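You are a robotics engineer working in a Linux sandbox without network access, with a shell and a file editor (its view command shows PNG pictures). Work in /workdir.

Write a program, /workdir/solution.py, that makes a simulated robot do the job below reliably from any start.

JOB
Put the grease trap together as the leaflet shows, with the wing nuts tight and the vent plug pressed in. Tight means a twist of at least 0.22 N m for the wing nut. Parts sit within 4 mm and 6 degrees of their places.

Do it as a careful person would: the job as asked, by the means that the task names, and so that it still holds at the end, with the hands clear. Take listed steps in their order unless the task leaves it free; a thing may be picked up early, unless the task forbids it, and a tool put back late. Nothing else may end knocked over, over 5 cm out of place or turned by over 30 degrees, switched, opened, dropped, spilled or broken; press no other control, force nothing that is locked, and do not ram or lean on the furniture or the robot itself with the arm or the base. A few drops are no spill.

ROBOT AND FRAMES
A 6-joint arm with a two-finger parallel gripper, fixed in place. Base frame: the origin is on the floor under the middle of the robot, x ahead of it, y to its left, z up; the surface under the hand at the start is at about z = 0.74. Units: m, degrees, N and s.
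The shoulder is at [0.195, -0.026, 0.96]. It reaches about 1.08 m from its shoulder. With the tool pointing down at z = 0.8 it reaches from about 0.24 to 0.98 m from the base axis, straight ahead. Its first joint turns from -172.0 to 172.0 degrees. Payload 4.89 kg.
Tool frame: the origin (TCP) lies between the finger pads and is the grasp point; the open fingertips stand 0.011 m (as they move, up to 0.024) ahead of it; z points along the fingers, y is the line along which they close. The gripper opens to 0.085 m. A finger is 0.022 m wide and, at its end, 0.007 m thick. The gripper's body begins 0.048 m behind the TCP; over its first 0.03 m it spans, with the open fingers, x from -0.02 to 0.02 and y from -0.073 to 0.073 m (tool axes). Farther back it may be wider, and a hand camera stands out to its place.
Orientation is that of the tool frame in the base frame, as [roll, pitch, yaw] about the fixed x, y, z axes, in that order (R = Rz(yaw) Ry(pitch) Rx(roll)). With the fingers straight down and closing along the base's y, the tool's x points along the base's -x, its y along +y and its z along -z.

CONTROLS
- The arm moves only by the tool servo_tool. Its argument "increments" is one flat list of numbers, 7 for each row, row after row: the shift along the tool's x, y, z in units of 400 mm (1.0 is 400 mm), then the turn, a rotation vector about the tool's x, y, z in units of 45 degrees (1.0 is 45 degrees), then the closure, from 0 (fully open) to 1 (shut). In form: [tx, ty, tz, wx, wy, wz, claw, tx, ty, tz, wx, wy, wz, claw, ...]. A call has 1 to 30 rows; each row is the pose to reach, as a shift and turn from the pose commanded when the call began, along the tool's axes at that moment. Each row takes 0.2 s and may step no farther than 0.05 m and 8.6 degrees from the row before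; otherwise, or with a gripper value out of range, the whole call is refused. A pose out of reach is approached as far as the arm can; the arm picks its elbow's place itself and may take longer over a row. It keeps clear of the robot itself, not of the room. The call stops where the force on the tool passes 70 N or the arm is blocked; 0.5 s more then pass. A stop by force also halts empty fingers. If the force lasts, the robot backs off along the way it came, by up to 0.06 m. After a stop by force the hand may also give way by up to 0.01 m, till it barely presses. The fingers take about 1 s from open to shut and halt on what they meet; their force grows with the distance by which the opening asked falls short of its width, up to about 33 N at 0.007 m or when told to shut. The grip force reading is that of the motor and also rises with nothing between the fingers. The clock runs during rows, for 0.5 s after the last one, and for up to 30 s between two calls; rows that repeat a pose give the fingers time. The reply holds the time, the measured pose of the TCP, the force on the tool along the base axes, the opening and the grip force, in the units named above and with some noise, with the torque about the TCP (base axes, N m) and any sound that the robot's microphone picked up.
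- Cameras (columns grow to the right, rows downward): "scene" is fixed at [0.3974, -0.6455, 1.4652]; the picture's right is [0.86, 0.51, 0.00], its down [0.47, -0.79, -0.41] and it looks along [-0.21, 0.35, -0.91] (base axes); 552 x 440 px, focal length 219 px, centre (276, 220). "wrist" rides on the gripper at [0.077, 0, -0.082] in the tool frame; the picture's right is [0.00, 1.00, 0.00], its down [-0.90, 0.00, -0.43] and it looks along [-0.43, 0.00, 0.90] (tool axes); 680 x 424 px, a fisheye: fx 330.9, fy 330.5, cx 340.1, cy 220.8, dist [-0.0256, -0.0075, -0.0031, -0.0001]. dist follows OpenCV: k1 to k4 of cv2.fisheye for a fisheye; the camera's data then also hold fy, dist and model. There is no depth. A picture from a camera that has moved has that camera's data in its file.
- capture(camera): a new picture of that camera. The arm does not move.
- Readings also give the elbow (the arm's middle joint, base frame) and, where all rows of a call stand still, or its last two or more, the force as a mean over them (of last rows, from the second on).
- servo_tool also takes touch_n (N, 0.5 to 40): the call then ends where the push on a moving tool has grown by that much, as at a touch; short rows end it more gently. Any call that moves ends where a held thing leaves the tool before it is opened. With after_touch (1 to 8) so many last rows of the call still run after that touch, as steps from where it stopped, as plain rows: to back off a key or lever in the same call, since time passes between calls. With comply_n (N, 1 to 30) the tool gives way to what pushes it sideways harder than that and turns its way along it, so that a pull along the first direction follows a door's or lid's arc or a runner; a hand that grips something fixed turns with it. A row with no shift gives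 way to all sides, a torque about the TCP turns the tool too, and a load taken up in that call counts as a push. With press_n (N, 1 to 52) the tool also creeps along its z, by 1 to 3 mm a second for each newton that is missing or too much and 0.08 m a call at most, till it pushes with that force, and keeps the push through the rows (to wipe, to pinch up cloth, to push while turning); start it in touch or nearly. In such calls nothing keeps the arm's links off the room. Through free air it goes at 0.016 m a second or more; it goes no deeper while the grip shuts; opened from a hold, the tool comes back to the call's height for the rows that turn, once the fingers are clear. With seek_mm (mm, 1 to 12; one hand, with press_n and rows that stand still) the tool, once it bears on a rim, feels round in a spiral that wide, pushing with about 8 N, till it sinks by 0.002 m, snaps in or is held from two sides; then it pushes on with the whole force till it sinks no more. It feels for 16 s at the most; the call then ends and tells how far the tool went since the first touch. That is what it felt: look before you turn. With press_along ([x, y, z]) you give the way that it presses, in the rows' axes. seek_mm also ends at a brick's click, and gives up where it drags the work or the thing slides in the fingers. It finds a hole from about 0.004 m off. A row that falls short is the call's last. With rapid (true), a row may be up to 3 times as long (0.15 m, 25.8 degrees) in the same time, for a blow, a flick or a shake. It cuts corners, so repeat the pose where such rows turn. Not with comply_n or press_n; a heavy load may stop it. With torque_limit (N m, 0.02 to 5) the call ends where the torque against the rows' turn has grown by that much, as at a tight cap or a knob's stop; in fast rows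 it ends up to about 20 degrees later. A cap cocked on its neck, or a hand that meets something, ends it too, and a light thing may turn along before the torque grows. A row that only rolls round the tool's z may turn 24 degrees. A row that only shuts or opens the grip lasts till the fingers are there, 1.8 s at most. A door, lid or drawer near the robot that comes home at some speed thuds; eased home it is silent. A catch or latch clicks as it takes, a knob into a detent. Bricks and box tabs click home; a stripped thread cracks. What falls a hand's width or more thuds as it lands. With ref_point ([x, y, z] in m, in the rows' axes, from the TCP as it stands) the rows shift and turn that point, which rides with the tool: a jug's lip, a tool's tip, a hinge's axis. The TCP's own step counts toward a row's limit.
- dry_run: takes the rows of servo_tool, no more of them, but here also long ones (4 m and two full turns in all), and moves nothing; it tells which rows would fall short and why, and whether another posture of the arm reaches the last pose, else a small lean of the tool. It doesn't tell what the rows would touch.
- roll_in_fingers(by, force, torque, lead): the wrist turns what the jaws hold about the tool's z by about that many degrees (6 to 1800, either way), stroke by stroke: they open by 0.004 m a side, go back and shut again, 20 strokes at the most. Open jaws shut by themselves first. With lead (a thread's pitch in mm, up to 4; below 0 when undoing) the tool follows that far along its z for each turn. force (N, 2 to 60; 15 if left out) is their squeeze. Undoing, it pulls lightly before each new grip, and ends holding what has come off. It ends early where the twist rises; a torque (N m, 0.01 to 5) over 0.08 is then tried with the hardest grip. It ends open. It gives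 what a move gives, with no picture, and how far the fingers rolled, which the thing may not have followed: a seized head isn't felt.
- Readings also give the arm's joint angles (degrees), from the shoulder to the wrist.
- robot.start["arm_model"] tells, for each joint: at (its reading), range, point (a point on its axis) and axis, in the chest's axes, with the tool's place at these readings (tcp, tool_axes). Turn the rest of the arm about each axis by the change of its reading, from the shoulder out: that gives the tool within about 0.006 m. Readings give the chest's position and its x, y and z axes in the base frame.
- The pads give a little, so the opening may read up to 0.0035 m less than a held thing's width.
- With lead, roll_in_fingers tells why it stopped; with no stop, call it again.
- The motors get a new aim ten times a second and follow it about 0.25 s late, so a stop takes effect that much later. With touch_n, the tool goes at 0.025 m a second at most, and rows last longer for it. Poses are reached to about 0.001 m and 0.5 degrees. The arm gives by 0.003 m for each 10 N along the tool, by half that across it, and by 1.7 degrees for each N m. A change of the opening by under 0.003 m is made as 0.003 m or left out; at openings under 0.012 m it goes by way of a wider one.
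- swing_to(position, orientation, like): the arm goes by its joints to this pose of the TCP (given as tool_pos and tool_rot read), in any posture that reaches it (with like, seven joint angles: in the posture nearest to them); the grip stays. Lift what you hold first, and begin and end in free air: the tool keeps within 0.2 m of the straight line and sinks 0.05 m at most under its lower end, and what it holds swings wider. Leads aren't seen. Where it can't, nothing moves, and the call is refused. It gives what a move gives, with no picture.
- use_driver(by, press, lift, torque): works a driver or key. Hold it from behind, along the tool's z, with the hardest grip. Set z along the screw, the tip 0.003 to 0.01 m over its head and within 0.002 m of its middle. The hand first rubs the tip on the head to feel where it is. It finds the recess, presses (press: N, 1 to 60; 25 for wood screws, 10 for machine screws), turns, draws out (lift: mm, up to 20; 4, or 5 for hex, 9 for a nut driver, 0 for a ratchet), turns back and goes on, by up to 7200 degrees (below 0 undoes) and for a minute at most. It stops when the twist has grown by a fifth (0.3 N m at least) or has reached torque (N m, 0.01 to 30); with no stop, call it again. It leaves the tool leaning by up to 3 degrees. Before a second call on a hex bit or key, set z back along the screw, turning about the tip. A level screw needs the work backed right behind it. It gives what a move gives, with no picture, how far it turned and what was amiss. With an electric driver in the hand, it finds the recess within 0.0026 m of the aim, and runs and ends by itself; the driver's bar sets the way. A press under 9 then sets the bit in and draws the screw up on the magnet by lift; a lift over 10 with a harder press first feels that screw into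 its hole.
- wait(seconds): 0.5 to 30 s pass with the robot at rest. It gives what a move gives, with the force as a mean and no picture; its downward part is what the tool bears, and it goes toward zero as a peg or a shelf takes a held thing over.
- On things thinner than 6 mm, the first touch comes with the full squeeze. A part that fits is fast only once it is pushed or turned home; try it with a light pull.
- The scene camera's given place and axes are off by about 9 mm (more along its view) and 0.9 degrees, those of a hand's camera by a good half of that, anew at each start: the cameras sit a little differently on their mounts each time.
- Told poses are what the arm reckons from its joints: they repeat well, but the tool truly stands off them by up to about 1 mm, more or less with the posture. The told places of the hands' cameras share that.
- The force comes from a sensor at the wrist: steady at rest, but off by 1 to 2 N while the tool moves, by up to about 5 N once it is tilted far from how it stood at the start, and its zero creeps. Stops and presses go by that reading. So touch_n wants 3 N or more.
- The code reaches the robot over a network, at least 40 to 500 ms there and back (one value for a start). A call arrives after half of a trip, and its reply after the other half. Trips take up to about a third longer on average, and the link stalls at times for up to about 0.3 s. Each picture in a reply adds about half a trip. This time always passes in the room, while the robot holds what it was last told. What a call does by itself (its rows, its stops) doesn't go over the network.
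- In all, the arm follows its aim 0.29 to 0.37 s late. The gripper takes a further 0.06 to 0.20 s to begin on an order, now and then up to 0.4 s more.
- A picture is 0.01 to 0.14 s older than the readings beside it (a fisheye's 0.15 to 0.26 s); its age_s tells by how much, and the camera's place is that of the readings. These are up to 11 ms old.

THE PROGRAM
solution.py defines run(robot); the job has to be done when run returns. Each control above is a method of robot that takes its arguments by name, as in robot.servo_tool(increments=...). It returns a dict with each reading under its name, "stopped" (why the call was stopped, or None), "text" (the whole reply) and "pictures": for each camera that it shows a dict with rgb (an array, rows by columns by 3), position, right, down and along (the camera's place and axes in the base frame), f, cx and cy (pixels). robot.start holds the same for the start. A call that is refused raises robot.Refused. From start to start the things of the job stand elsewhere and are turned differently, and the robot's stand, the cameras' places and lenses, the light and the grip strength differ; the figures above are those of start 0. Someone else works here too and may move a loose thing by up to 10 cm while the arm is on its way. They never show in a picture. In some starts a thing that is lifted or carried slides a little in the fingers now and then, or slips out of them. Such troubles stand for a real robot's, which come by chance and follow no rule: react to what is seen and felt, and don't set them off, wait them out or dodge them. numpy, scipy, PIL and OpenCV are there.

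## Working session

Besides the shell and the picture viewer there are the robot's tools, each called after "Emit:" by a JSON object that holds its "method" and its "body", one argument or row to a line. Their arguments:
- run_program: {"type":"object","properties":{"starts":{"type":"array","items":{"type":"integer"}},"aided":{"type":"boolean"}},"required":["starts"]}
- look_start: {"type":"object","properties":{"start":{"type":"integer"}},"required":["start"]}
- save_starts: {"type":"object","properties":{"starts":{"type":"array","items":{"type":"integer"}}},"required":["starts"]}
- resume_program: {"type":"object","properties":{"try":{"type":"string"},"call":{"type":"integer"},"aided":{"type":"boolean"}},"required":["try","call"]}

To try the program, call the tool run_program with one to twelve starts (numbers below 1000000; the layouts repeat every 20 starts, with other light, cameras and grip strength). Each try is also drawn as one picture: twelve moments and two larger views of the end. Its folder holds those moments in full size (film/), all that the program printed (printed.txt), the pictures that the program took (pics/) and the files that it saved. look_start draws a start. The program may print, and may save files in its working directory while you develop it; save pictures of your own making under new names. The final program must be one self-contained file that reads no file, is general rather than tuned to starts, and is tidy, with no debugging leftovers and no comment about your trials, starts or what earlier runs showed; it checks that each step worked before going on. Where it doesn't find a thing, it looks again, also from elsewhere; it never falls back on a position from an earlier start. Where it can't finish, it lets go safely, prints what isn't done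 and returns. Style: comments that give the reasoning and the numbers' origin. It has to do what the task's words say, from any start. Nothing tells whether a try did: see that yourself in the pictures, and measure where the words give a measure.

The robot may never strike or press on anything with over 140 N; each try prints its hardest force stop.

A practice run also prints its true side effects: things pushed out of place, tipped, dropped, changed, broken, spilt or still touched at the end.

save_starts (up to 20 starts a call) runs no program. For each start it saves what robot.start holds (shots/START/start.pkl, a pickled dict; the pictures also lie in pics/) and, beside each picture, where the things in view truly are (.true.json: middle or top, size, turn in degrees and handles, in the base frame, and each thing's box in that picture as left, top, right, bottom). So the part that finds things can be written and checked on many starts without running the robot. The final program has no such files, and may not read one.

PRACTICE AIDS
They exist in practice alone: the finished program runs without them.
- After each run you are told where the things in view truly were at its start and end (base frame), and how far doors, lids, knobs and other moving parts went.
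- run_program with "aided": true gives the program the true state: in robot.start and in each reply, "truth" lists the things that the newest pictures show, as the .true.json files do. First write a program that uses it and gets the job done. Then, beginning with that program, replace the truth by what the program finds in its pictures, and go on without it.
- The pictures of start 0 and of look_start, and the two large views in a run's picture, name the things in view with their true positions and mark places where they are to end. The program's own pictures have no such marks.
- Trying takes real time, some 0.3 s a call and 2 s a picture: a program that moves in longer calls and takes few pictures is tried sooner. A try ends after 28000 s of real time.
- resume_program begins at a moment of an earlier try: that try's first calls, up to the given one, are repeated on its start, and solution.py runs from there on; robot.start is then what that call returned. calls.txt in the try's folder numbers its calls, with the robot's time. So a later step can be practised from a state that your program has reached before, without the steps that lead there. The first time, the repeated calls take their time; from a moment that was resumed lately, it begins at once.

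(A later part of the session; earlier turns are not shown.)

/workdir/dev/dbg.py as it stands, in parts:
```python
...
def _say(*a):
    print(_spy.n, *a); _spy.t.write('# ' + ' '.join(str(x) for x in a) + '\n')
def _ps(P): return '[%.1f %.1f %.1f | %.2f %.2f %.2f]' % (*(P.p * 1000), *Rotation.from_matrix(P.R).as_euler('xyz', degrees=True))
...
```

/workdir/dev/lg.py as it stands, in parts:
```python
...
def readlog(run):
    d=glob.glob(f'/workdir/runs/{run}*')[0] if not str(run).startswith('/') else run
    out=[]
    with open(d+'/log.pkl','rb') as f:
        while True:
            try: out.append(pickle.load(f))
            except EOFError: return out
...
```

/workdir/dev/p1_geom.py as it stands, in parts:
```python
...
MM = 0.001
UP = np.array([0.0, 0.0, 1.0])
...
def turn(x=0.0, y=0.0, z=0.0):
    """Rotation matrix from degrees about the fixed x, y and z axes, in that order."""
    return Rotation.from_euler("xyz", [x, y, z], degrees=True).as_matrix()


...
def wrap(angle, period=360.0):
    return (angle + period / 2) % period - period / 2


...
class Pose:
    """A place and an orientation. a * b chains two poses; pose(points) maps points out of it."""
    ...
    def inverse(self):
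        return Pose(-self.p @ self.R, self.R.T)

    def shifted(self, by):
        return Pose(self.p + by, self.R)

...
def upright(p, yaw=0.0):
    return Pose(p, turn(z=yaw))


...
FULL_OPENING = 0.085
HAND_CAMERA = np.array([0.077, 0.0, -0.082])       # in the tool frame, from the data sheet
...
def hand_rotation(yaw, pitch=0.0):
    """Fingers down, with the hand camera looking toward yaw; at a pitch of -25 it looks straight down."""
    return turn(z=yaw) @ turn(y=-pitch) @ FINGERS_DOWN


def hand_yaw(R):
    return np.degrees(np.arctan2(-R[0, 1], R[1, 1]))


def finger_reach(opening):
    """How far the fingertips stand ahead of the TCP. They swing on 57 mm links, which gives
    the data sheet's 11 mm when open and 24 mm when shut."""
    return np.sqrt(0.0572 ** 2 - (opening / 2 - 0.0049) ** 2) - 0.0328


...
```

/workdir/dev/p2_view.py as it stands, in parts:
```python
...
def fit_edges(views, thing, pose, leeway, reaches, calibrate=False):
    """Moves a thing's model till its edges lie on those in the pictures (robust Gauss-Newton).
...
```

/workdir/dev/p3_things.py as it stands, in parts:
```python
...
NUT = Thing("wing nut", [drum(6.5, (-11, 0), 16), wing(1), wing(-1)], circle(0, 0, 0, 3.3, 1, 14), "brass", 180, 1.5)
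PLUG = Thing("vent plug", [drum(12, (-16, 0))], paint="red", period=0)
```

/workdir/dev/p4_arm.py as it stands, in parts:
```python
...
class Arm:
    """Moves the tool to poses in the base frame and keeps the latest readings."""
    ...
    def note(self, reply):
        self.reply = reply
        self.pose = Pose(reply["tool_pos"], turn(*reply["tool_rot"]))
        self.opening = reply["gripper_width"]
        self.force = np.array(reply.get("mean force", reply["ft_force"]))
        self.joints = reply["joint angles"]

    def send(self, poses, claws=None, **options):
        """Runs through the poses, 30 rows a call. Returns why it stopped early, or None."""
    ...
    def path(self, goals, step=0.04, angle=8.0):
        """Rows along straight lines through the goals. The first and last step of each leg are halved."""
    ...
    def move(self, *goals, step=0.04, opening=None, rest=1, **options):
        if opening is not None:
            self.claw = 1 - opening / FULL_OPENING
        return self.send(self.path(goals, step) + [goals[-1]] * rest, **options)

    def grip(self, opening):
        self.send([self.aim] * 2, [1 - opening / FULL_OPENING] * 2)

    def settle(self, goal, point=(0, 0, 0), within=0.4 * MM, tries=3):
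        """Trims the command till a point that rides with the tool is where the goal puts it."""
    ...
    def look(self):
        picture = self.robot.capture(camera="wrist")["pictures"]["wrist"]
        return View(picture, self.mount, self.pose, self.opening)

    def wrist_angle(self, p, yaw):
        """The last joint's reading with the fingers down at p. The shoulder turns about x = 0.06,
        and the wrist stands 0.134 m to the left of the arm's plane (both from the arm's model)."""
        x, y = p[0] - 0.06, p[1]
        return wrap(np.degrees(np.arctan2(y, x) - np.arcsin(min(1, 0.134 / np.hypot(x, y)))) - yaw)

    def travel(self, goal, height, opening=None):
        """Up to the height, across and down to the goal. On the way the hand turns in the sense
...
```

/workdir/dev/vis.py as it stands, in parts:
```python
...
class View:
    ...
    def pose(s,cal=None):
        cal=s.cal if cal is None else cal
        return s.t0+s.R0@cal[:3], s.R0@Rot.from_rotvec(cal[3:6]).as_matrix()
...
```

```bash
cd /workdir; cat dev/p4_arm.py dev/dbg.py dev/e3.py dev/e4.py dev/lg.py dev/ov.py dev/show.py
```

```text
# ----------------------------------------------------------------------------------------------
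# The arm
# ----------------------------------------------------------------------------------------------

class Arm:
    """Moves the tool to poses in the base frame and keeps the latest readings."""

    def __init__(self, robot):
        self.robot, self.mount = robot, np.zeros(6)
        self.note(robot.start)
        self.aim = self.pose                       # the commanded pose, from which rows count
        self.claw = float(np.clip(1 - self.opening / FULL_OPENING, 0, 1))

    def note(self, reply):
        self.reply = reply
        self.pose = Pose(reply["tool_pos"], turn(*reply["tool_rot"]))
        self.opening = reply["gripper_width"]
        self.force = np.array(reply.get("mean force", reply["ft_force"]))
        self.joints = reply["joint angles"]

    def send(self, poses, claws=None, **options):
        """Runs through the poses, 30 rows a call. Returns why it stopped early, or None."""
        claws = [self.claw] * len(poses) if claws is None else claws
        for first in range(0, len(poses), 30):
            back, rows = self.aim.inverse(), []
            for pose, claw in zip(poses[first:first + 30], claws[first:]):
                step = back * pose
                rows += [*step.p / 0.4, *np.degrees(spin_of(step.R)) / 45, claw]
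            self.note(self.robot.servo_tool(increments=[float(v) for v in rows], **options))
            self.claw = claw
            if self.reply["stopped"] or options.keys() & {"press_n", "comply_n"}:
                self.aim = self.pose
                if self.reply["stopped"]:
                    return self.reply["stopped"]
            else:
                self.aim = pose
        return None

    def path(self, goals, step=0.04, angle=8.0):
        """Rows along straight lines through the goals. The first and last step of each leg are halved."""
        poses, start = [], self.aim
        for goal in goals:
            shift, rotation = goal.p - start.p, spin_of(goal.R @ start.R.T)
            count = int(np.ceil(max(np.linalg.norm(shift) / step, np.degrees(np.linalg.norm(rotation)) / angle, 1)))
            shares = np.r_[(np.arange(count) + 0.5) / count, 1] if count > 1 else [1]
            poses += [Pose(start.p + s * shift, spin(s * rotation) @ start.R) for s in shares]
            start = goal
        return poses

    def move(self, *goals, step=0.04, opening=None, rest=1, **options):
        if opening is not None:
            self.claw = 1 - opening / FULL_OPENING
        return self.send(self.path(goals, step) + [goals[-1]] * rest, **options)

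    def grip(self, opening):
        self.send([self.aim] * 2, [1 - opening / FULL_OPENING] * 2)

    def settle(self, goal, point=(0, 0, 0), within=0.4 * MM, tries=3):
        """Trims the command till a point that rides with the tool is where the goal puts it."""
        for _ in range(tries):
            miss = goal(point) - self.pose(point)
            twist = spin_of(goal.R @ self.pose.R.T)
            if np.linalg.norm(miss[:2]) < within and np.linalg.norm(twist) < np.radians(0.25):
                break
            R = spin(0.8 * twist) @ self.aim.R
            self.move(Pose(self.aim(point) + 0.8 * miss - R @ point, R))

    def look(self):
        picture = self.robot.capture(camera="wrist")["pictures"]["wrist"]
        return View(picture, self.mount, self.pose, self.opening)

    def wrist_angle(self, p, yaw):
        """The last joint's reading with the fingers down at p. The shoulder turns about x = 0.06,
        and the wrist stands 0.134 m to the left of the arm's plane (both from the arm's model)."""
        x, y = p[0] - 0.06, p[1]
        return wrap(np.degrees(np.arctan2(y, x) - np.arcsin(min(1, 0.134 / np.hypot(x, y)))) - yaw)

    def travel(self, goal, height, opening=None):
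        """Up to the height, across and down to the goal. On the way the hand turns in the sense
        that doesn't take the last joint past its stop."""
        start = self.aim
        yaw, end_yaw = hand_yaw(start.R), hand_yaw(goal.R)
        joint, end_joint = self.wrist_angle(start.p, yaw), self.wrist_angle(goal.p, end_yaw)
        sweep = joint - end_joint + wrap(self.wrist_angle(goal.p, 0) - self.wrist_angle(start.p, 0))
        lean, end_lean = turn(z=-yaw) @ start.R, turn(z=-end_yaw) @ goal.R
        a, b = start.at_height(max(start.p[2], height)), goal.at_height(max(goal.p[2], height))
        legs = int(abs(sweep) // 120) + 1
        way = [Pose(a.p + s * (b.p - a.p), turn(z=yaw + s * sweep) @ spin(s * spin_of(end_lean @ lean.T)) @ lean)
               for s in np.arange(1, legs + 1) / legs]
        return self.move(a, *way, goal, opening=opening)


import pickle as _pickle, time as _time
class _Spy:
    def __init__(s, robot):
        s.r = robot; s.start = robot.start; s.Refused = robot.Refused; s.n = 0; s.f = open('log.pkl', 'wb'); s.t = open('calls.log', 'w')
        _pickle.dump(('start', {}, robot.start), s.f); s.truth = robot.start.get('truth')
    def __getattr__(s, name):
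        def call(**kw):
            d = getattr(s.r, name)(**kw); s.n += 1
            if d.get('truth'): s.truth = d['truth']
            _pickle.dump((name, kw, d), s.f); s.f.flush()
            opts = {k: v for k, v in kw.items() if k != 'increments'}
            skip = ('clock', 'tool_pos', 'tool_rot', 'ft_force', 'moment', 'gripper_width', 'gripper_force', 'joint angles', 'elbow', 'chest', 'joints allow', 'taken', 'mean force')
            extra = [l for l in d['text'].split('\n') if not l.startswith(skip)]
            if 'tool_pos' in d:
                s.t.write(f"{s.n} t{d['clock']} r{len(kw.get('increments', []))//7} {opts or ''} p{d['tool_pos']} {d['tool_rot']} F{d.get('mean force', d['ft_force'])} M{d['moment']} w{d['gripper_width']} g{d['gripper_force']} j{d['joint angles'][-1]} {' | '.join(extra)}\n")
            else: s.t.write(f"{s.n} {name} {opts} {' | '.join(extra)}\n")
            s.t.flush()
            return d
        return call
def _say(*a):
    print(_spy.n, *a); _spy.t.write('# ' + ' '.join(str(x) for x in a) + '\n')
def _ps(P): return '[%.1f %.1f %.1f | %.2f %.2f %.2f]' % (*(P.p * 1000), *Rotation.from_matrix(P.R).as_euler('xyz', degrees=True))
_run = run
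def run(robot):
    global _spy
    _spy = _Spy(robot)
    _run(_spy)

def truth(name):
    return [t for t in _spy.truth if name in t['name']]
def eye_pose(target, dist, yaw, pitch):
    R = hand_rotation(yaw, pitch)
    return Pose(np.asarray(target) - R @ (np.array([-0.43, 0, 0.903]) * dist + HAND_CAMERA), R)
def easy(a, p, yaw, period):
    return min((yaw + k * period for k in range(int(360 // period))), key=lambda y: abs(a.wrist_angle(p, y)))
def run(robot):
    a = Arm(robot)
    T0 = {t['name']: t for t in robot.start['truth']}
    nuts = [t for t in robot.start['truth'] if t['name'] == 'wing nut']
    t = T0['grease trap tank']; tank = upright([*t['centre'][:2], TANK_TOP], t['yaw'])
    y0 = easy(a, tank.p, tank.yaw, 180)
    views = []
    for dy, pitch, dist in [(90, -25, 0.2), (0, 0, 0.27), (-90, -25, 0.2), (-90, 5, 0.22)]:
        a.travel(eye_pose(tank.p, dist, y0 + dy, pitch), 0.95); views.append(a.look())
    f = fit_edges(views, TANK, tank, (10, 10, 0.5, 0, 0, 3), (16, 10, 6, 3, 2), True)
    tank = f.pose; _say('tank', _ps(tank), f.support, a.mount.round(4))
    plan = [(BLUE, 'blue baffle', -75, -8.5, 0.02, 18), (YELLOW, 'yellow baffle', -3, -8.5, 0.02, 18), (GREEN, 'green baffle', 75, -8.5, 0.02, 18),
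            (BASKET, 'strainer basket', -39, -13.5, 0.072, 15), (CUP, 'skimming cup', 36, -13.5, 0.072, 14), (INLET, 'inlet pipe', -102, -9.5, 0.052, 15), (OUTLET, 'outlet pipe', 102, -9.5, 0.052, 15)]
    for th, name, sx, sz, opening, bite in plan:
        t = T0[name]; P = upright([*t['centre'][:2], t['foot_top_z'][1]], t['yaw'])
        flat = th.period == 180
        yaw = easy(a, P.p, P.yaw + (90 if flat else 0), 180 if flat else 90)
        a.travel(eye_pose(P.p, 0.2, yaw, -10), 0.98, opening); v1 = a.look()
        G = Pose(P.p + UP * (finger_reach(opening - 0.016) - bite * MM), hand_rotation(yaw))
        a.move(G.shifted(UP * 0.04)); v2 = a.look()
        f = fit_edges([v1, v2], th, P, (5, 5, 3, 0, 2 if flat else 0, 5 if th.period else 0), (8, 5, 3, 2)); P = f.pose
        _say(name, _ps(P), f.support, f.count)
        if th.period: yaw += wrap(P.yaw - yaw, 90)
        G = Pose(P.p + UP * (finger_reach(opening - 0.016) - bite * MM), hand_rotation(yaw))
        a.move(G.shifted(UP * 0.02)); a.settle(G.shifted(UP * 0.02))
        a.move(a.aim.shifted(-UP * 0.02), touch_n=6)
        a.grip(0); held = a.pose.inverse() * P
        a.move(a.aim.shifted(UP * 0.02), step=0.01, rest=0); a.move(a.aim.shifted(UP * 0.1))
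        v = a.look()
        f = fit_edges([v], th, a.pose * held, (2, 2, 2, 2, 2, 2 if th.period else 0), (8, 5, 3, 2))
        _say('held', _ps(held), _ps(a.pose.inverse() * f.pose), f.support, f.count)
        yaw = easy(a, tank.p, tank.yaw + (90 if flat else 0), 180)
        seat = tank(np.array([sx, 0, sz]) * MM)
        R = hand_rotation(yaw); G = Pose(seat - R @ held.p, R)
        A = G.shifted(UP * (th.height + 0.04))
        a.travel(A, A.p[2]); v = a.look()
        f = fit_edges([v], TANK, tank, (3, 3, 0.3, 0, 0, 1), (6, 3, 2)); _say('tank', _ps(f.pose), f.support, f.count)
        drop = th.height + {BLUE: 2, YELLOW: 2, GREEN: 2, BASKET: -40, CUP: -12, INLET: -16, OUTLET: -16}[th] * MM
        a.move(G.shifted(UP * drop)); a.settle(G.shifted(UP * drop), held([0, 0, -th.height]))
        a.move(a.aim.shifted(-UP * (drop + 0.012)), touch_n=6, rest=0)
        a.note(robot.wait(seconds=0.5))
        _say('seated', _ps(tank.inverse() * a.pose * held))
        a.grip(opening - 0.004); a.move(a.aim.shifted(UP * 0.08)); a.look()
    a.travel(eye_pose(tank.p, 0.2, y0 + 90, -25), 0.95, 0.085); a.look()
    _say(_spy.truth)
    th = LID; t = T0['trap lid']; P = upright([*t['centre'][:2], 0.756], t['yaw'])
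    yaw = easy(a, P.p, P.yaw, 180)
    a.travel(eye_pose(P.p, 0.2, yaw + 90, -25), 0.98); v1 = a.look()
    a.travel(eye_pose(P.p, 0.25, yaw, 0), 0.9); v2 = a.look()
    f = fit_edges([v1, v2], th, P, (5, 5, 5, 4, 4, 5), (8, 5, 3, 2)); P = f.pose; _say('lid', _ps(P), f.support, f.count)
    G = P * Pose([0, 0, 0.030 - 0.018 + finger_reach(0.014)], hand_rotation(wrap(yaw - P.yaw + 90, 360) // 180 * 180))
    a.move(G.shifted(UP * 0.04), opening=0.035); a.settle(G.shifted(UP * 0.04)); a.look()
    a.move(a.aim.shifted(-UP * 0.04), touch_n=6); a.grip(0); held = a.pose.inverse() * P
    a.move(a.aim.shifted(UP * 0.02), step=0.01, rest=0); a.move(a.aim.shifted(UP * 0.13)); v = a.look()
    f = fit_edges([v], th, a.pose * held, (2, 2, 2, 2, 2, 2), (8, 5, 3, 2))
    _say('held', _ps(held), _ps(a.pose.inverse() * f.pose), f.support, f.count)
    seat = tank * Pose([0, 0, 0.003])
    G = seat * held.inverse()
    a.travel(G.shifted(UP * 0.05), 0.96); v = a.look()
    f = fit_edges([v], th, a.pose * held, (2, 2, 2, 2, 2, 2), (8, 5, 3, 2))
    _say('held', _ps(held), _ps(a.pose.inverse() * f.pose), f.support, f.count)
    held = a.pose.inverse() * f.pose; G = seat * held.inverse()
    a.move(G.shifted(UP * 0.024)); a.settle(G.shifted(UP * 0.024), held.p)
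    _say('above', _ps(tank.inverse() * a.pose * held))
    a.move(a.aim.shifted(-UP * 0.032), touch_n=8, rest=0); a.note(robot.wait(seconds=0.5))
    _say('seated', _ps(tank.inverse() * a.pose * held))
    a.grip(0.035); a.move(a.aim.shifted(UP * 0.06))
    a.travel(eye_pose(tank.p, 0.2, y0 + 90, -25), 0.95, 0.085); v = a.look()
    f = fit_edges([v], th, seat, (2, 2, 2, 2, 2, 2), (8, 5, 3, 2)); _say('lid', _ps(tank.inverse() * f.pose), f.support, f.count)
    _say(_spy.truth)

def eye_pose(target, dist, yaw, pitch):
    R = hand_rotation(yaw, pitch)
    return Pose(np.asarray(target) - R @ (np.array([-0.43, 0, 0.903]) * dist + HAND_CAMERA), R)
def easy(a, p, yaw, period):
    return min((yaw + k * period for k in range(int(360 // period))), key=lambda y: abs(a.wrist_angle(p, y)))
def run(robot):
    a = Arm(robot); a.mount[:] = [0.0002, 0.00626, 0.00464, 0.00525, -0.00162, 0.00336]
    tank = upright([0.5562, 0.00675, 0.853], 8.6)
    P = upright([0.555, 0.235, 0.755], -89)
    yaw = easy(a, P.p, P.yaw, 180)
    a.travel(eye_pose(P.p, 0.16, yaw, -15), 0.93, 0.03); v1 = a.look()
    G = Pose(P.p + UP * (finger_reach(0.013) - 0.008), hand_rotation(yaw))
    a.move(G.shifted(UP * 0.025)); v2 = a.look()
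    f = fit_edges([v1, v2], NUT, P, (3, 3, 3, 0, 0, 5), (8, 5, 3, 2)); P = f.pose; _say('nut', _ps(P), f.support, f.count)
    yaw += wrap(P.yaw - yaw, 180)
    G = Pose(P.p + UP * (finger_reach(0.013) - 0.008), hand_rotation(yaw))
    a.move(a.aim.shifted(G.p - a.pose.p), touch_n=6); a.grip(0); held = a.pose.inverse() * P
    a.move(a.aim.shifted(UP * 0.02), step=0.01, rest=0); v = a.look()
    f = fit_edges([v], NUT, a.pose * held, (2, 1, 2, 2, 2, 10), (8, 5, 3, 2))
    _say('held', _ps(held), _ps(a.pose.inverse() * f.pose), f.support, f.count)
    stud = tank(np.array([138, 48, 17]) * MM)
    yaw = a.wrist_angle(stud, 0) + 165
    R = hand_rotation(yaw); G = Pose(stud - R @ held([0, 0, -0.011]), R)
    a.travel(G.shifted(UP * 0.02), 0.93); a.look()
    a.move(G.shifted(UP * 0.005)); a.settle(G.shifted(UP * 0.005), held.p, tries=1); a.look()
    def st(s): 
        n = tank.inverse() * a.pose * held
        _say(s, 'foot', np.round(n([0, 0, -0.011]) * 1000, 1), 'j6', a.joints[-1], 'F', a.force, 'M', a.reply['moment'])
    st('above')
    a.move(a.aim.shifted(-UP * 0.02), touch_n=5, rest=0); st('touch'); a.look()
    def roll(deg, dz=0, claws=None, rate=24, **kw):
        n = int(np.ceil(abs(deg) / rate - 1e-9))
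        return a.send([a.aim * Pose([0, 0, dz * k / n], turn(z=deg * k / n)) for k in range(1, n + 1)], **kw)
    for k in range(3):
        roll(110, press_n=4, torque_limit=0.15); st('turned')
    a.look()
    for k in range(26):
        a.grip(0.046); roll(-180); a.grip(0); st('regrip')
        s = roll(180, press_n=3, torque_limit=0.15); st('turned')
        if k % 4 == 0: a.look()
        if s: break
    a.look(); _say([t for t in _spy.truth if 'nut' in t['name']])
import pickle,glob,sys
sys.path.insert(0,'/workdir'); sys.path.insert(0,'/workdir/dev')
def readlog(run):
    d=glob.glob(f'/workdir/runs/{run}*')[0] if not str(run).startswith('/') else run
    out=[]
    with open(d+'/log.pkl','rb') as f:
        while True:
            try: out.append(pickle.load(f))
            except EOFError: return out
def logview(S,log,n,mount):
    k=n
    while 'tool_pos' not in log[k][2]: k-=1
    r=log[k][2]
    return S.View(log[n][2]['pictures']['wrist'],mount,S.Pose(r['tool_pos'],S.turn(*r['tool_rot'])),r['gripper_width'])
if __name__=='__main__':
    import cv2
    from show import mosaic
    log=readlog(sys.argv[1]); cols=int(sys.argv[2]); sc=float(sys.argv[3]); ims=[]
    for n in map(int,sys.argv[4:]):
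        im=list(log[n][2]['pictures'].values())[-1]['rgb'][:,:,::-1].copy(); im=cv2.resize(im,None,fx=sc,fy=sc,interpolation=cv2.INTER_CUBIC if sc>1 else cv2.INTER_AREA)
        cv2.putText(im,str(n),(5,20),0,0.7,(0,255,255),2); ims.append(im)
    cv2.imwrite('/workdir/v/a.png',mosaic(ims,cols))
import cv2, numpy as np
from show import mosaic
def overlay(f, view, sc=3, pad=25, ch=None, crop=True, gamma=0.8, size=None):
    trs=[t for t in f.traces if t.view is view]
    base=view.picture['rgb'][:,:,::-1] if ch is None else cv2.cvtColor(np.clip(view.channel(ch)*2.5,0,255).astype(np.uint8),cv2.COLOR_GRAY2BGR)
    base=(255*(base/255.)**gamma).astype(np.uint8)
    uv=np.vstack([view.project(f.pose(t.edges.points)) for t in trs]+[np.zeros((0,2))])
    H,W=base.shape[:2]
    if crop and len(uv): lo=np.maximum(uv.min(0).astype(int)-pad,0); hi=np.minimum(uv.max(0).astype(int)+pad,[W,H])
    else: lo=np.array([0,0]); hi=np.array([W,H])
    if size: sc=min(size[0]/(hi[0]-lo[0]),size[1]/(hi[1]-lo[1]))
    im=cv2.resize(base[lo[1]:hi[1],lo[0]:hi[0]],None,fx=sc,fy=sc,interpolation=cv2.INTER_CUBIC)
    for t in trs:
        m=t.misses(f.pose)
        for u,e,w in zip(view.project(f.pose(t.edges.points)),m,t.weight):
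            q=((u-lo+.5)*sc-.5)*16
            cv2.circle(im,(int(q[0]),int(q[1])),18,(0,255,0) if abs(e)<1 and w>0.2 else (255,0,255),-1,cv2.LINE_AA,4)
    return im
import sys, pickle, numpy as np, cv2
def load(f):
    return pickle.load(open(f,'rb'))
def mosaic(ims, cols):
    h=max(i.shape[0] for i in ims); w=max(i.shape[1] for i in ims)
    ims=[cv2.copyMakeBorder(i if i.ndim==3 else cv2.cvtColor(i,cv2.COLOR_GRAY2BGR),0,h-i.shape[0],0,w-i.shape[1],cv2.BORDER_CONSTANT) for i in ims]
    while len(ims)%cols: ims.append(np.zeros_like(ims[0]))
    return np.vstack([np.hstack(ims[i:i+cols]) for i in range(0,len(ims),cols)])
if __name__=='__main__':
    out,cols,scale=sys.argv[1],int(sys.argv[2]),float(sys.argv[3])
    ims=[]
    for f in sys.argv[4:]:
        im=load(f)['pic']['rgb'][:,:,::-1].copy() if f.endswith('pkl') else cv2.imread(f)
        im=cv2.resize(im,None,fx=scale,fy=scale,interpolation=cv2.INTER_CUBIC if scale>1 else cv2.INTER_AREA)
        cv2.putText(im,f.split('/')[-1],(5,18),0,0.6,(0,255,255),2)
        ims.append(im)
    cv2.imwrite(out,mosaic(ims,cols))
```

```bash
cd /workdir; cat runs/006_start10/calls.log | cut -c1-260; ls runs/006_start10 runs/006_start10/*/ | head -60
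```

```text
1 t321.6 r13  p[0.5543, 0.2592, 0.8128] [179.9, -15.0, -88.8] F[-0.1, 0.9, 0.7] M[-0.09, 0.01, 0.04] w0.0305 g0.0 j-70.7 
2 capture {'camera': 'wrist'} 
3 t323.7 r4  p[0.5547, 0.2355, 0.796] [180.0, -0.1, -89.1] F[0.3, 0.6, 0.8] M[-0.1, 0.06, 0.01] w0.0305 g0.0 j-79.5 
4 capture {'camera': 'wrist'} 
# nut [554.6 235.1 755.9 | 0.00 0.00 -88.53] 0.748792270531401 207
5 t326.3 r2 {'touch_n': 6} p[0.5544, 0.2349, 0.7721] [179.9, -0.2, -89.1] F[0.3, 0.5, 0.6] M[-0.06, 0.05, 0.01] w0.0305 g0.1 j-79.6 
6 t328.2 r2  p[0.5545, 0.235, 0.7723] [180.0, -0.1, -89.1] F[0.51, 0.56, 0.74] M[-0.07, -0.01, 0.0] w0.0132 g28.0 j-79.6 
7 t330.1 r4  p[0.5546, 0.2349, 0.7923] [180.0, -0.1, -89.1] F[0.0, 0.7, -0.6] M[-0.1, 0.01, -0.01] w0.0132 g28.2 j-79.6 
8 capture {'camera': 'wrist'} 
# held [-0.1 -0.1 16.4 | -180.00 -0.10 -0.57] [-1.0 0.5 17.6 | 179.64 0.88 -0.30] 0.6986301369863014 73
9 t334.9 r17  p[0.6849, 0.0753, 0.9169] [180.0, 0.1, -20.5] F[0.4, 0.6, 0.5] M[-0.09, 0.07, 0.02] w0.0132 g27.5 j-165.0 
10 capture {'camera': 'wrist'} 
11 t336.6 r2  p[0.685, 0.0754, 0.9017] [180.0, 0.2, -20.3] F[-0.3, 0.8, 0.2] M[-0.12, -0.02, 0.01] w0.0132 g27.5 j-165.1 
12 t337.9 r2  p[0.6862, 0.0744, 0.9027] [180.0, 0.2, -20.3] F[0.1, 0.5, -0.3] M[-0.08, 0.03, 0.0] w0.0132 g27.8 j-165.2 
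13 capture {'camera': 'wrist'} 
# above foot [138.5  47.7  22.3] j6 -165.2 F [ 0.1  0.5 -0.3] M [-0.08, 0.03, 0.0]
14 t339.7 r1 {'touch_n': 5} p[0.686, 0.0742, 0.8986] [180.0, 0.2, -20.3] F[0.2, 0.3, -0.8] M[-0.03, 0.03, 0.0] w0.0132 g27.9 j-165.2 stopped in row 1: the force on the tool changed by as much as was asked; the commanded pose now lies on the row's line, as far 
# touch foot [138.3  47.5  18.2] j6 -165.2 F [ 0.2  0.3 -0.8] M [-0.03, 0.03, 0.0]
15 capture {'camera': 'wrist'} 
16 t342.2 r5 {'press_n': 4, 'torque_limit': 0.15} p[0.6859, 0.0742, 0.8912] [-179.9, 0.2, -130.4] F[1.1, 0.7, 2.7] M[-0.02, 0.01, 0.05] w0.0132 g28.4 j-55.1 
# turned foot [138.6  47.3  10.8] j6 -55.1 F [1.1 0.7 2.7] M [-0.02, 0.01, 0.05]
17 t344.2 r5 {'press_n': 4, 'torque_limit': 0.15} p[0.6859, 0.0735, 0.8907] [-180.0, 0.3, 119.2] F[-0.4, -2.1, 4.8] M[-0.21, 0.07, 0.05] w0.0132 g27.7 j55.3 
# turned foot [138.2  46.3  10.3] j6 55.3 F [-0.4 -2.1  4.8] M [-0.21, 0.07, 0.05]
18 t346.3 r5 {'press_n': 4, 'torque_limit': 0.15} p[0.6852, 0.0739, 0.8905] [179.7, 0.0, 9.0] F[-0.2, -2.3, 3.3] M[-0.03, 0.01, 0.03] w0.0132 g27.4 j165.6 
# turned foot [137.5  47.1  10.1] j6 165.6 F [-0.2 -2.3  3.3] M [-0.03, 0.01, 0.03]
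19 capture {'camera': 'wrist'} 
20 t348.6 r2  p[0.6851, 0.0751, 0.8896] [179.7, 0.0, 9.4] F[0.15, 0.19, 0.32] M[-0.09, -0.01, 0.0] w0.0467 g0.1 j165.3 
21 t351.1 r8  p[0.6856, 0.0748, 0.8894] [179.9, 0.1, -170.5] F[-0.3, 0.8, 0.4] M[-0.1, -0.03, 0.01] w0.0467 g0.0 j-15.0 
22 t353.0 r2  p[0.6857, 0.074, 0.8895] [-180.0, 0.1, -170.6] F[-0.06, -0.82, 0.2] M[-0.07, -0.07, -0.01] w0.0132 g27.9 j-14.9 
# regrip foot [138.3  47.    9.1] j6 -14.9 F [-0.06 -0.82  0.2 ] M [-0.07, -0.07, -0.01]
23 t355.8 r8 {'press_n': 3, 'torque_limit': 0.15} p[0.6855, 0.0741, 0.889] [179.8, 0.2, 9.6] F[0.3, -3.1, 2.1] M[-0.06, 0.1, 0.03] w0.0132 g27.8 j165.0 
# turned foot [137.7  47.3   8.6] j6 165.0 F [ 0.3 -3.1  2.1] M [-0.06, 0.1, 0.03]
24 capture {'camera': 'wrist'} 
25 t358.5 r2  p[0.6854, 0.0741, 0.889] [179.8, 0.2, 9.5] F[0.41, 0.67, 0.14] M[-0.13, 0.07, 0.0] w0.0467 g0.0 j165.0 
26 t360.9 r8  p[0.6857, 0.0744, 0.8878] [-180.0, 0.0, -170.3] F[0.3, 0.6, -0.1] M[-0.08, 0.05, -0.01] w0.0467 g0.1 j-15.2 
27 t362.8 r2  p[0.6858, 0.0741, 0.8877] [-179.9, 0.0, -170.4] F[0.21, -0.32, -0.11] M[-0.13, -0.01, 0.0] w0.0132 g27.5 j-15.0 
# regrip foot [138.3  47.1   7.3] j6 -15.0 F [ 0.21 -0.32 -0.11] M [-0.13, -0.01, 0.0]
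28 t365.5 r8 {'press_n': 3, 'torque_limit': 0.15} p[0.6856, 0.074, 0.8873] [179.9, 0.2, 9.3] F[0.1, -3.0, 2.1] M[-0.12, 0.05, 0.04] w0.0132 g27.5 j165.2 
# turned foot [137.8  47.2   6.9] j6 165.2 F [ 0.1 -3.   2.1] M [-0.12, 0.05, 0.04]
29 t367.9 r2  p[0.6856, 0.0739, 0.8873] [179.9, 0.2, 9.2] F[0.01, 0.53, -0.09] M[-0.11, 0.01, 0.0] w0.0467 g0.1 j165.3 
30 t370.3 r8  p[0.6861, 0.0747, 0.8862] [-179.7, 0.2, -170.3] F[-0.6, 1.0, 0.3] M[-0.14, -0.08, 0.01] w0.0467 g0.1 j-15.0 
31 t372.4 r2  p[0.6862, 0.0743, 0.8862] [-179.6, 0.2, -170.5] F[-0.08, -0.57, -0.06] M[-0.1, -0.01, 0.01] w0.0132 g27.8 j-14.9 
# regrip foot [138.9  47.1   5.8] j6 -14.9 F [-0.08 -0.57 -0.06] M [-0.1, -0.01, 0.01]
32 t375.2 r8 {'press_n': 3, 'torque_limit': 0.15} p[0.6849, 0.0742, 0.8855] [179.6, 0.0, 9.5] F[-1.2, -2.9, 3.3] M[-0.05, 0.07, 0.01] w0.0132 g27.9 j165.1 
# turned foot [137.2  47.4   5.1] j6 165.1 F [-1.2 -2.9  3.3] M [-0.05, 0.07, 0.01]
33 t377.5 r2  p[0.6849, 0.0741, 0.8856] [179.7, -0.1, 9.5] F[-0.11, 0.38, 0.42] M[-0.02, -0.02, -0.02] w0.0464 g0.0 j165.1 
34 t380.0 r8  p[0.6855, 0.0748, 0.8846] [-179.7, 0.2, -170.4] F[-0.2, 0.7, -0.8] M[-0.1, -0.02, -0.01] w0.0464 g0.1 j-14.9 
35 t382.1 r2  p[0.6856, 0.0743, 0.8846] [-179.5, 0.1, -170.6] F[0.0, -0.75, -0.31] M[-0.15, -0.04, 0.0] w0.0132 g27.8 j-14.8 
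# regrip foot [138.2  47.1   4.2] j6 -14.8 F [ 0.   -0.75 -0.31] M [-0.15, -0.04, 0.0]
36 t384.8 r8 {'press_n': 3, 'torque_limit': 0.15} p[0.6857, 0.0742, 0.8841] [179.7, 0.0, 9.4] F[-1.4, -3.1, 3.0] M[-0.09, -0.07, 0.03] w0.0132 g27.7 j165.2 
# turned foot [138.   47.3   3.7] j6 165.2 F [-1.4 -3.1  3. ] M [-0.09, -0.07, 0.03]
37 t387.2 r2  p[0.6857, 0.0741, 0.8841] [179.7, 0.0, 9.1] F[-0.16, 0.41, 0.07] M[-0.07, -0.01, 0.0] w0.0464 g0.1 j165.5 
38 t389.7 r8  p[0.6855, 0.0748, 0.8833] [-179.7, 0.1, -170.2] F[0.0, 0.9, 0.0] M[-0.13, 0.01, 0.0] w0.0464 g0.0 j-15.1 
39 t391.6 r2  p[0.6859, 0.0741, 0.8834] [-179.8, 0.1, -170.7] F[0.2, -0.6, -0.09] M[-0.13, 0.0, 0.0] w0.0132 g27.7 j-14.8 
# regrip foot [138.5  47.    3. ] j6 -14.8 F [ 0.2  -0.6  -0.09] M [-0.13, 0.0, 0.0]
40 t394.3 r8 {'press_n': 3, 'torque_limit': 0.15} p[0.6855, 0.074, 0.8829] [179.7, -0.1, 9.4] F[-0.1, -2.5, 2.8] M[-0.08, 0.16, 0.02] w0.0132 g27.8 j165.2 
# turned foot [137.8  47.1   2.5] j6 165.2 F [-0.1 -2.5  2.8] M [-0.08, 0.16, 0.02]
41 capture {'camera': 'wrist'} 
42 t396.6 r2  p[0.6854, 0.0747, 0.8815] [179.7, -0.1, 9.4] F[0.06, 0.0, 0.72] M[-0.09, 0.06, 0.0] w0.0464 g0.0 j165.3 
43 t399.1 r8  p[0.6854, 0.0749, 0.8817] [-179.8, 0.1, -170.5] F[0.2, 0.9, 0.0] M[-0.12, 0.03, 0.01] w0.0464 g0.0 j-14.8 
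44 t401.2 r2  p[0.6855, 0.074, 0.8819] [-179.7, 0.1, -170.6] F[0.36, -0.62, 0.13] M[-0.17, 0.03, -0.01] w0.0132 g27.8 j-14.8 
# regrip foot [138.1  46.9   1.5] j6 -14.8 F [ 0.36 -0.62  0.13] M [-0.17, 0.03, -0.01]
45 t403.9 r8 {'press_n': 3, 'torque_limit': 0.15} p[0.6855, 0.0741, 0.8812] [179.9, 0.1, 9.2] F[-0.3, -2.6, 3.2] M[-0.08, 0.03, 0.06] w0.0132 g28.6 j165.3 
# turned foot [137.7  47.3   0.8] j6 165.3 F [-0.3 -2.6  3.2] M [-0.08, 0.03, 0.06]
46 t406.3 r2  p[0.6855, 0.0741, 0.8812] [179.8, 0.0, 9.0] F[0.04, 0.6, 0.38] M[-0.1, -0.05, 0.01] w0.0464 g0.0 j165.5 
47 t408.7 r8  p[0.6857, 0.075, 0.8802] [-179.9, -0.1, -170.4] F[0.3, 1.1, -0.1] M[-0.14, 0.05, 0.0] w0.0464 g0.1 j-15.0 
48 t410.8 r2  p[0.6858, 0.0742, 0.8813] [-179.8, 0.0, -170.5] F[0.32, -0.56, 1.69] M[-0.17, 0.0, -0.02] w0.0132 g27.9 j-15.0 
# regrip foot [138.4  47.1   0.9] j6 -15.0 F [ 0.32 -0.56  1.69] M [-0.17, 0.0, -0.02]
49 t412.1 r8 {'press_n': 3, 'torque_limit': 0.15} p[0.6859, 0.074, 0.8813] [-180.0, 0.0, 173.4] F[0.7, 0.5, -0.2] M[-0.14, 0.01, -0.05] w0.0132 g27.3 j1.0 stopped in row 3: the torque grew by the amount asked; the commanded pose is now the measured one
# turned foot [138.4  47.    0.9] j6 1.0 F [ 0.7  0.5 -0.2] M [-0.14, 0.01, -0.05]
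50 capture {'camera': 'wrist'} 
# [{'name': 'wing nut', 'centre': [0.485, 0.188, 0.754], 'size': [0.036, 0.013, 0.021], 'yaw': -160.0, 'tilt': 0, 'foot_top_z': [0.744, 0.765]}, {'name': 'wing nut', 'centre': [0.686, 0.074, 0.87], 'size': [0.036, 0.013, 0.021], 'yaw': -5.0, 'tilt': 0, 'foot_t
runs/006_start10:
calls.log
calls.txt
film
film.png
log.pkl
pics
printed.txt
solution.py

runs/006_start10/film/:
00_0s.png
01_28s.png
02_52s.png
03_69s.png
04_94s.png
05_116s.png
06_148s.png
07_185s.png
08_234s.png
09_279s.png
10_346s.png
11_413s.png

runs/006_start10/pics/:
226_wrist.json
226_wrist.png
228_wrist.json
228_wrist.png
233_wrist.json
233_wrist.png
235_wrist.json
235_wrist.png
238_wrist.json
238_wrist.png
240_wrist.json
240_wrist.png
245_wrist.json
245_wrist.png
250_wrist.json
250_wrist.png
269_wrist.json
269_wrist.png
279_wrist.json
279_wrist.png
```

View /workdir/start0/pics/000_scene.png

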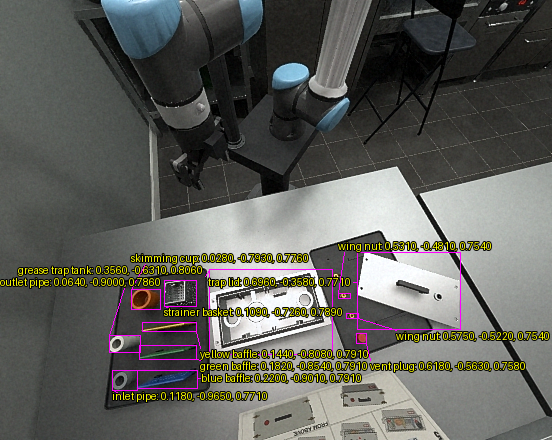

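View /workdir/start0/pics/000_wrist.png

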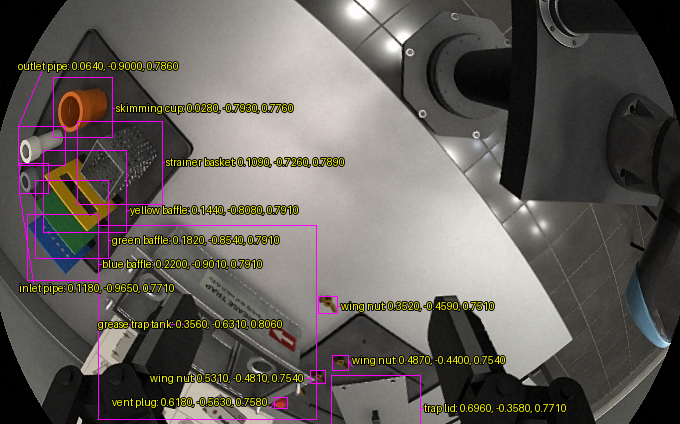

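```bash
cd /workdir/dev; cat > e5.py <<'EOF'

def eye_pose(target, dist, yaw, pitch):
    R = hand_rotation(yaw, pitch)
    return Pose(np.asarray(target) - R @ (np.array([-0.43, 0, 0.903]) * dist + HAND_CAMERA), R)
def easy(a, p, yaw, period):
    return min((yaw + k * period for k in range(int(360 // period))), key=lambda y: abs(a.wrist_angle(p, y)))
def run(robot):
    a = Arm(robot); a.mount[:] = [0.0002, 0.00626, 0.00464, 0.00525, -0.00162, 0.00336]
    tank = upright([0.5562, 0.00675, 0.853], 8.6)
    P = upright([0.555, 0.235, 0.755], -89)
    yaw = easy(a, P.p, P.yaw, 180)
    a.travel(eye_pose(P.p, 0.16, yaw, -15), 0.93, 0.03); v1 = a.look()
    G = Pose(P.p + UP * (finger_reach(0.013) - 0.007), hand_rotation(yaw))
    a.move(G.shifted(UP * 0.025)); v2 = a.look()
    f = fit_edges([v1, v2], NUT, P, (3, 3, 0, 0, 0, 5), (8, 5, 3, 2)); P = f.pose; _say('nut', _ps(P), f.support, f.count)
    yaw += wrap(P.yaw - yaw, 180)
    G = Pose(P.p + UP * (finger_reach(0.013) - 0.007), hand_rotation(yaw))
    a.move(a.aim.shifted(G.p - a.pose.p), touch_n=6); a.grip(0); held = a.pose.inverse() * P
    a.move(a.aim.shifted(UP * 0.02), step=0.01, rest=0)
    stud = tank(np.array([138, 48, 17]) * MM)
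    yaw = a.wrist_angle(stud, 0) + 165
    R = hand_rotation(yaw); G = Pose(stud - R @ held([0, 0, -0.011]), R)
    a.travel(G.shifted(UP * 0.005), 0.93); a.settle(G.shifted(UP * 0.005), held.p, tries=1)
    def st(s): 
        n = tank.inverse() * a.pose * held
        _say(s, 'foot', np.round(n([0, 0, -0.011]) * 1000, 1), 'j6', a.joints[-1], 'F', a.force, 'M', a.reply['moment'])
    def tn():
        a.look(); _say([(t['foot_top_z'], t['yaw']) for t in _spy.truth if 'nut' in t['name'] and t['centre'][2] > 0.8], [(t['foot_top_z'], t['centre'], t['yaw']) for t in _spy.truth if 'lid' in t['name']])
    st('above')
    a.move(a.aim.shifted(-UP * 0.02), touch_n=5, rest=0); st('touch')
    def rolled(start, deg, dz=0, rate=24):
        n = int(np.ceil(abs(deg) / rate - 1e-9))
        return [start * Pose([0, 0, dz * k / n], turn(z=deg * k / n)) for k in range(1, n + 1)]
    a.send([a.aim] * 5, press_n=4); st('pressed'); tn()
    a.send(rolled(a.aim, 330), press_n=4, torque_limit=0.15); st('turned'); tn()
    top = Pose(a.aim.p + UP * 0.001, hand_rotation(hand_yaw(a.aim.R)))
    OPEN = 1 - 0.046 / FULL_OPENING
    for k in range(20):
        back = rolled(top, -180); fw = rolled(back[-1], 180, 0.0005)
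        rows = [top] + back + [back[-1]] * 2 + fw + [fw[-1]] * 2
        claws = [OPEN] * 10 + [1] * 11
        s = a.send(rows, claws, torque_limit=0.12); st('turned'); a.claw = 1
        top = fw[-1]
        if k % 2 == 0: tn()
        if s: break
    a.note(robot.wait(seconds=0.5)); st('rest'); tn()
    for k in range(10):
        if a.joints[-1] > 150:
            a.grip(0.046); a.send(rolled(a.aim, -180)); a.grip(0)
        s = a.send(rolled(a.aim, 12, rate=6) + rolled(a.aim, 12)[-1:] * 3); st('more')
        if abs(a.reply['moment'][2]) > 0.45: break
    tn()
    a.grip(0.046); a.move(a.aim.shifted(UP * 0.05)); tn()
    # plug
    t = [t for t in robot.start['truth'] + _spy.truth if 'plug' in t['name']]
    _say(t)
    P = upright([0.616, 0.205, 0.770]) if not t else upright([*t[-1]['centre'][:2], 0.770])
    yaw = easy(a, P.p, 8.6, 90)
    a.travel(eye_pose(P.p, 0.16, yaw, -15), 0.95, 0.045); v1 = a.look()
    t = [t for t in _spy.truth if 'plug' in t['name']]; _say(t); P = upright([*t[-1]['centre'][:2], 0.770])
    G = Pose(P.p + UP * (finger_reach(0.024) - 0.009), hand_rotation(yaw))
    a.move(G.shifted(UP * 0.025)); v2 = a.look()
    f = fit_edges([v1, v2], PLUG, P, (3, 3, 0, 0, 0, 0), (8, 5, 3, 2)); P = f.pose; _say('plug', _ps(P), f.support, f.count)
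    G = Pose(P.p + UP * (finger_reach(0.024) - 0.009), hand_rotation(yaw))
    a.move(a.aim.shifted(G.p - a.pose.p), touch_n=6); a.grip(0); held = a.pose.inverse() * P
    a.move(a.aim.shifted(UP * 0.02), step=0.01, rest=0); a.move(a.aim.shifted(UP * 0.04)); a.look()
    _say([t for t in _spy.truth if 'plug' in t['name']])
    vent = tank(np.array([85, 0, 11]) * MM)
    yaw = easy(a, vent, tank.yaw, 180); R = hand_rotation(yaw)
    G = Pose(vent + UP * 0.030 - R @ held.p, R)
    a.travel(G, 0.95); a.settle(G, held.p, tries=1); a.look()
    def sp(s): _say(s, 'top', np.round((tank.inverse() * a.pose * held).p * 1000, 1), 'F', a.force, 'M', a.reply['moment'], a.opening)
    sp('above')
    a.move(a.aim.shifted(-UP * 0.03), touch_n=5, rest=0); sp('touch'); a.look()
    _say([t for t in _spy.truth if 'plug' in t['name']])
    for n in (10, 20, 30):
        a.send([a.aim] * 8, press_n=n); sp('press %d' % n); a.look()
        _say([t for t in _spy.truth if 'plug' in t['name']])
    a.grip(0.045); a.move(a.aim.shifted(UP * 0.05)); a.look()
    _say([t for t in _spy.truth if 'plug' in t['name']])
    a.travel(eye_pose(tank.p, 0.25, yaw + 90, 0), 0.95); a.look()
    print('end')
EOF
cat p1_geom.py p2_view.py p3_things.py p4_arm.py e5.py dbg.py > ../solution.py; python3 - <<'EOF'
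import sys; sys.path.insert(0,'/workdir/dev')
from lg import *
log=readlog('005')
for t in log[0][2]['truth']: print(t)
print(log[-1][2].get('truth'))
EOF
```

```text
{'name': 'grease trap tank', 'centre': [0.557, 0.006, 0.806], 'size': [0.304, 0.144, 0.132], 'yaw': 9.0, 'tilt': 0, 'foot_top_z': [0.74, 0.872]}
{'name': 'blue baffle', 'centre': [0.668, -0.232, 0.791], 'size': [0.003, 0.107, 0.095], 'yaw': 8.0, 'tilt': 0, 'foot_top_z': [0.744, 0.839]}
{'name': 'yellow baffle', 'centre': [0.549, -0.247, 0.791], 'size': [0.003, 0.107, 0.095], 'yaw': 8.0, 'tilt': 0, 'foot_top_z': [0.744, 0.839]}
{'name': 'green baffle', 'centre': [0.608, -0.24, 0.791], 'size': [0.003, 0.107, 0.095], 'yaw': 8.0, 'tilt': 0, 'foot_top_z': [0.744, 0.839]}
{'name': 'strainer basket', 'centre': [0.461, -0.234, 0.789], 'size': [0.056, 0.056, 0.09], 'yaw': -82.0, 'tilt': 0, 'foot_top_z': [0.744, 0.834]}
{'name': 'skimming cup', 'centre': [0.475, -0.338, 0.776], 'size': [0.055, 0.055, 0.065], 'yaw': -82.0, 'tilt': 0, 'foot_top_z': [0.744, 0.809]}
{'name': 'inlet pipe', 'centre': [0.669, -0.352, 0.771], 'size': [0.036, 0.034, 0.054], 'yaw': -82.0, 'tilt': 0, 'foot_top_z': [0.744, 0.798]}
{'name': 'outlet pipe', 'centre': [0.585, -0.364, 0.786], 'size': [0.036, 0.034, 0.084], 'yaw': -82.0, 'tilt': 0, 'foot_top_z': [0.744, 0.828]}
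{'name': 'trap lid', 'centre': [0.565, 0.389, 0.771], 'size': [0.296, 0.144, 0.034], 'yaw': -9.0, 'tilt': 1, 'foot_top_z': [0.751, 0.79]}
{'name': 'wing nut', 'centre': [0.485, 0.188, 0.754], 'size': [0.036, 0.013, 0.021], 'yaw': -160.0, 'tilt': 0, 'foot_top_z': [0.744, 0.765]}
{'name': 'wing nut', 'centre': [0.555, 0.234, 0.754], 'size': [0.036, 0.013, 0.021], 'yaw': -89.0, 'tilt': 0, 'foot_top_z': [0.744, 0.765]}
{'name': 'wing nut', 'centre': [0.615, 0.236, 0.754], 'size': [0.036, 0.013, 0.021], 'yaw': -89.0, 'tilt': 0, 'foot_top_z': [0.744, 0.765]}
{'name': 'wing nut', 'centre': [0.675, 0.237, 0.754], 'size': [0.036, 0.013, 0.021], 'yaw': -89.0, 'tilt': 0, 'foot_top_z': [0.744, 0.765]}
{'name': 'vent plug', 'centre': [0.735, 0.239, 0.758], 'size': [0.024, 0.024, 0.024], 'yaw': -89.0, 'tilt': 0, 'foot_top_z': [0.746, 0.77]}
{'name': 'grease trap leaflet', 'centre': [0.897, -0.055, 0.873], 'size': [0.42, 0.193, 0.265], 'yaw': -94.0, 'tilt': 0, 'foot_top_z': [0.74, 1.005]}
{'name': 'grease trap parts tray', 'centre': [0.56, -0.291, 0.752], 'size': [0.27, 0.33, 0.024], 'yaw': -82.0, 'tilt': 0, 'foot_top_z': [0.74, 0.764]}
[{'name': 'grease trap tank', 'centre': [0.557, 0.006, 0.806], 'size': [0.304, 0.144, 0.132], 'yaw': 9.0, 'tilt': 0, 'foot_top_z': [0.74, 0.872]}, {'name': 'blue baffle', 'centre': [0.483, -0.005, 0.797], 'size': [0.003, 0.107, 0.095], 'yaw': 8.0, 'tilt': 0, 'foot_top_z': [0.75, 0.845]}, {'name': 'yellow baffle', 'centre': [0.553, 0.006, 0.797], 'size': [0.003, 0.107, 0.095], 'yaw': 9.0, 'tilt': 0, 'foot_top_z': [0.75, 0.845]}, {'name': 'green baffle', 'centre': [0.63, 0.018, 0.797], 'size': [0.003, 0.107, 0.095], 'yaw': 8.0, 'tilt': 0, 'foot_top_z': [0.75, 0.845]}, {'name': 'strainer basket', 'centre': [0.518, 0.001, 0.795], 'size': [0.056, 0.056, 0.09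], 'yaw': 9.0, 'tilt': 0, 'foot_top_z': [0.75, 0.84]}, {'name': 'skimming cup', 'centre': [0.593, 0.012, 0.807], 'size': [0.055, 0.055, 0.065], 'yaw': 8.0, 'tilt': 0, 'foot_top_z': [0.775, 0.84]}, {'name': 'inlet pipe', 'centre': [0.456, -0.009, 0.817], 'size': [0.036, 0.034, 0.054], 'yaw': 8.0, 'tilt': 0, 'foot_top_z': [0.79, 0.844]}, {'name': 'outlet pipe', 'centre': [0.658, 0.021, 0.802], 'size': [0.036, 0.034, 0.084], 'yaw': 8.0, 'tilt': 0, 'foot_top_z': [0.76, 0.844]}, {'name': 'trap lid', 'centre': [0.557, 0.006, 0.871], 'size': [0.296, 0.144, 0.034], 'yaw': 9.0, 'tilt': 0, 'foot_top_z': [0.854, 0.888]}, {'name': 'wing nut', 'centre': [0.485, 0.188, 0.754], 'size': [0.036, 0.013, 0.021], 'yaw': -160.0, 'tilt': 0, 'foot_top_z': [0.744, 0.765]}, {'name': 'wing nut', 'centre': [0.555, 0.234, 0.754], 'size': [0.036, 0.013, 0.021], 'yaw': -89.0, 'tilt': 0, 'foot_top_z': [0.744, 0.765]}, {'name': 'wing nut', 'centre': [0.615, 0.236, 0.754], 'size': [0.036, 0.013, 0.021], 'yaw': -89.0, 'tilt': 0, 'foot_top_z': [0.744, 0.765]}, {'name': 'wing nut', 'centre': [0.675, 0.237, 0.754], 'size': [0.036, 0.013, 0.021], 'yaw': -89.0, 'tilt': 0, 'foot_top_z': [0.744, 0.765]}, {'name': 'vent plug', 'centre': [0.735, 0.239, 0.758], 'size': [0.024, 0.024, 0.024], 'yaw': -89.0, 'tilt': 0, 'foot_top_z': [0.746, 0.77]}, {'name': 'grease trap parts tray', 'centre': [0.613, 0.316, 0.748], 'size': [0.27, 0.33, 0.016], 'yaw': -89.0, 'tilt': 0, 'foot_top_z': [0.74, 0.756]}, {'name': 'grease trap leaflet', 'centre': [0.897, -0.055, 0.873], 'size': [0.42, 0.193, 0.265], 'yaw': -94.0, 'tilt': 0, 'foot_top_z': [0.74, 1.005]}]
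```

```bash
cd /workdir/dev; sed -i 's/upright(\[0.616, 0.205, 0.770\])/upright([0.735, 0.239, 0.770])/' e5.py; cat p1_geom.py p2_view.py p3_things.py p4_arm.py e5.py dbg.py > ../solution.py
```

```text
(no output)
```

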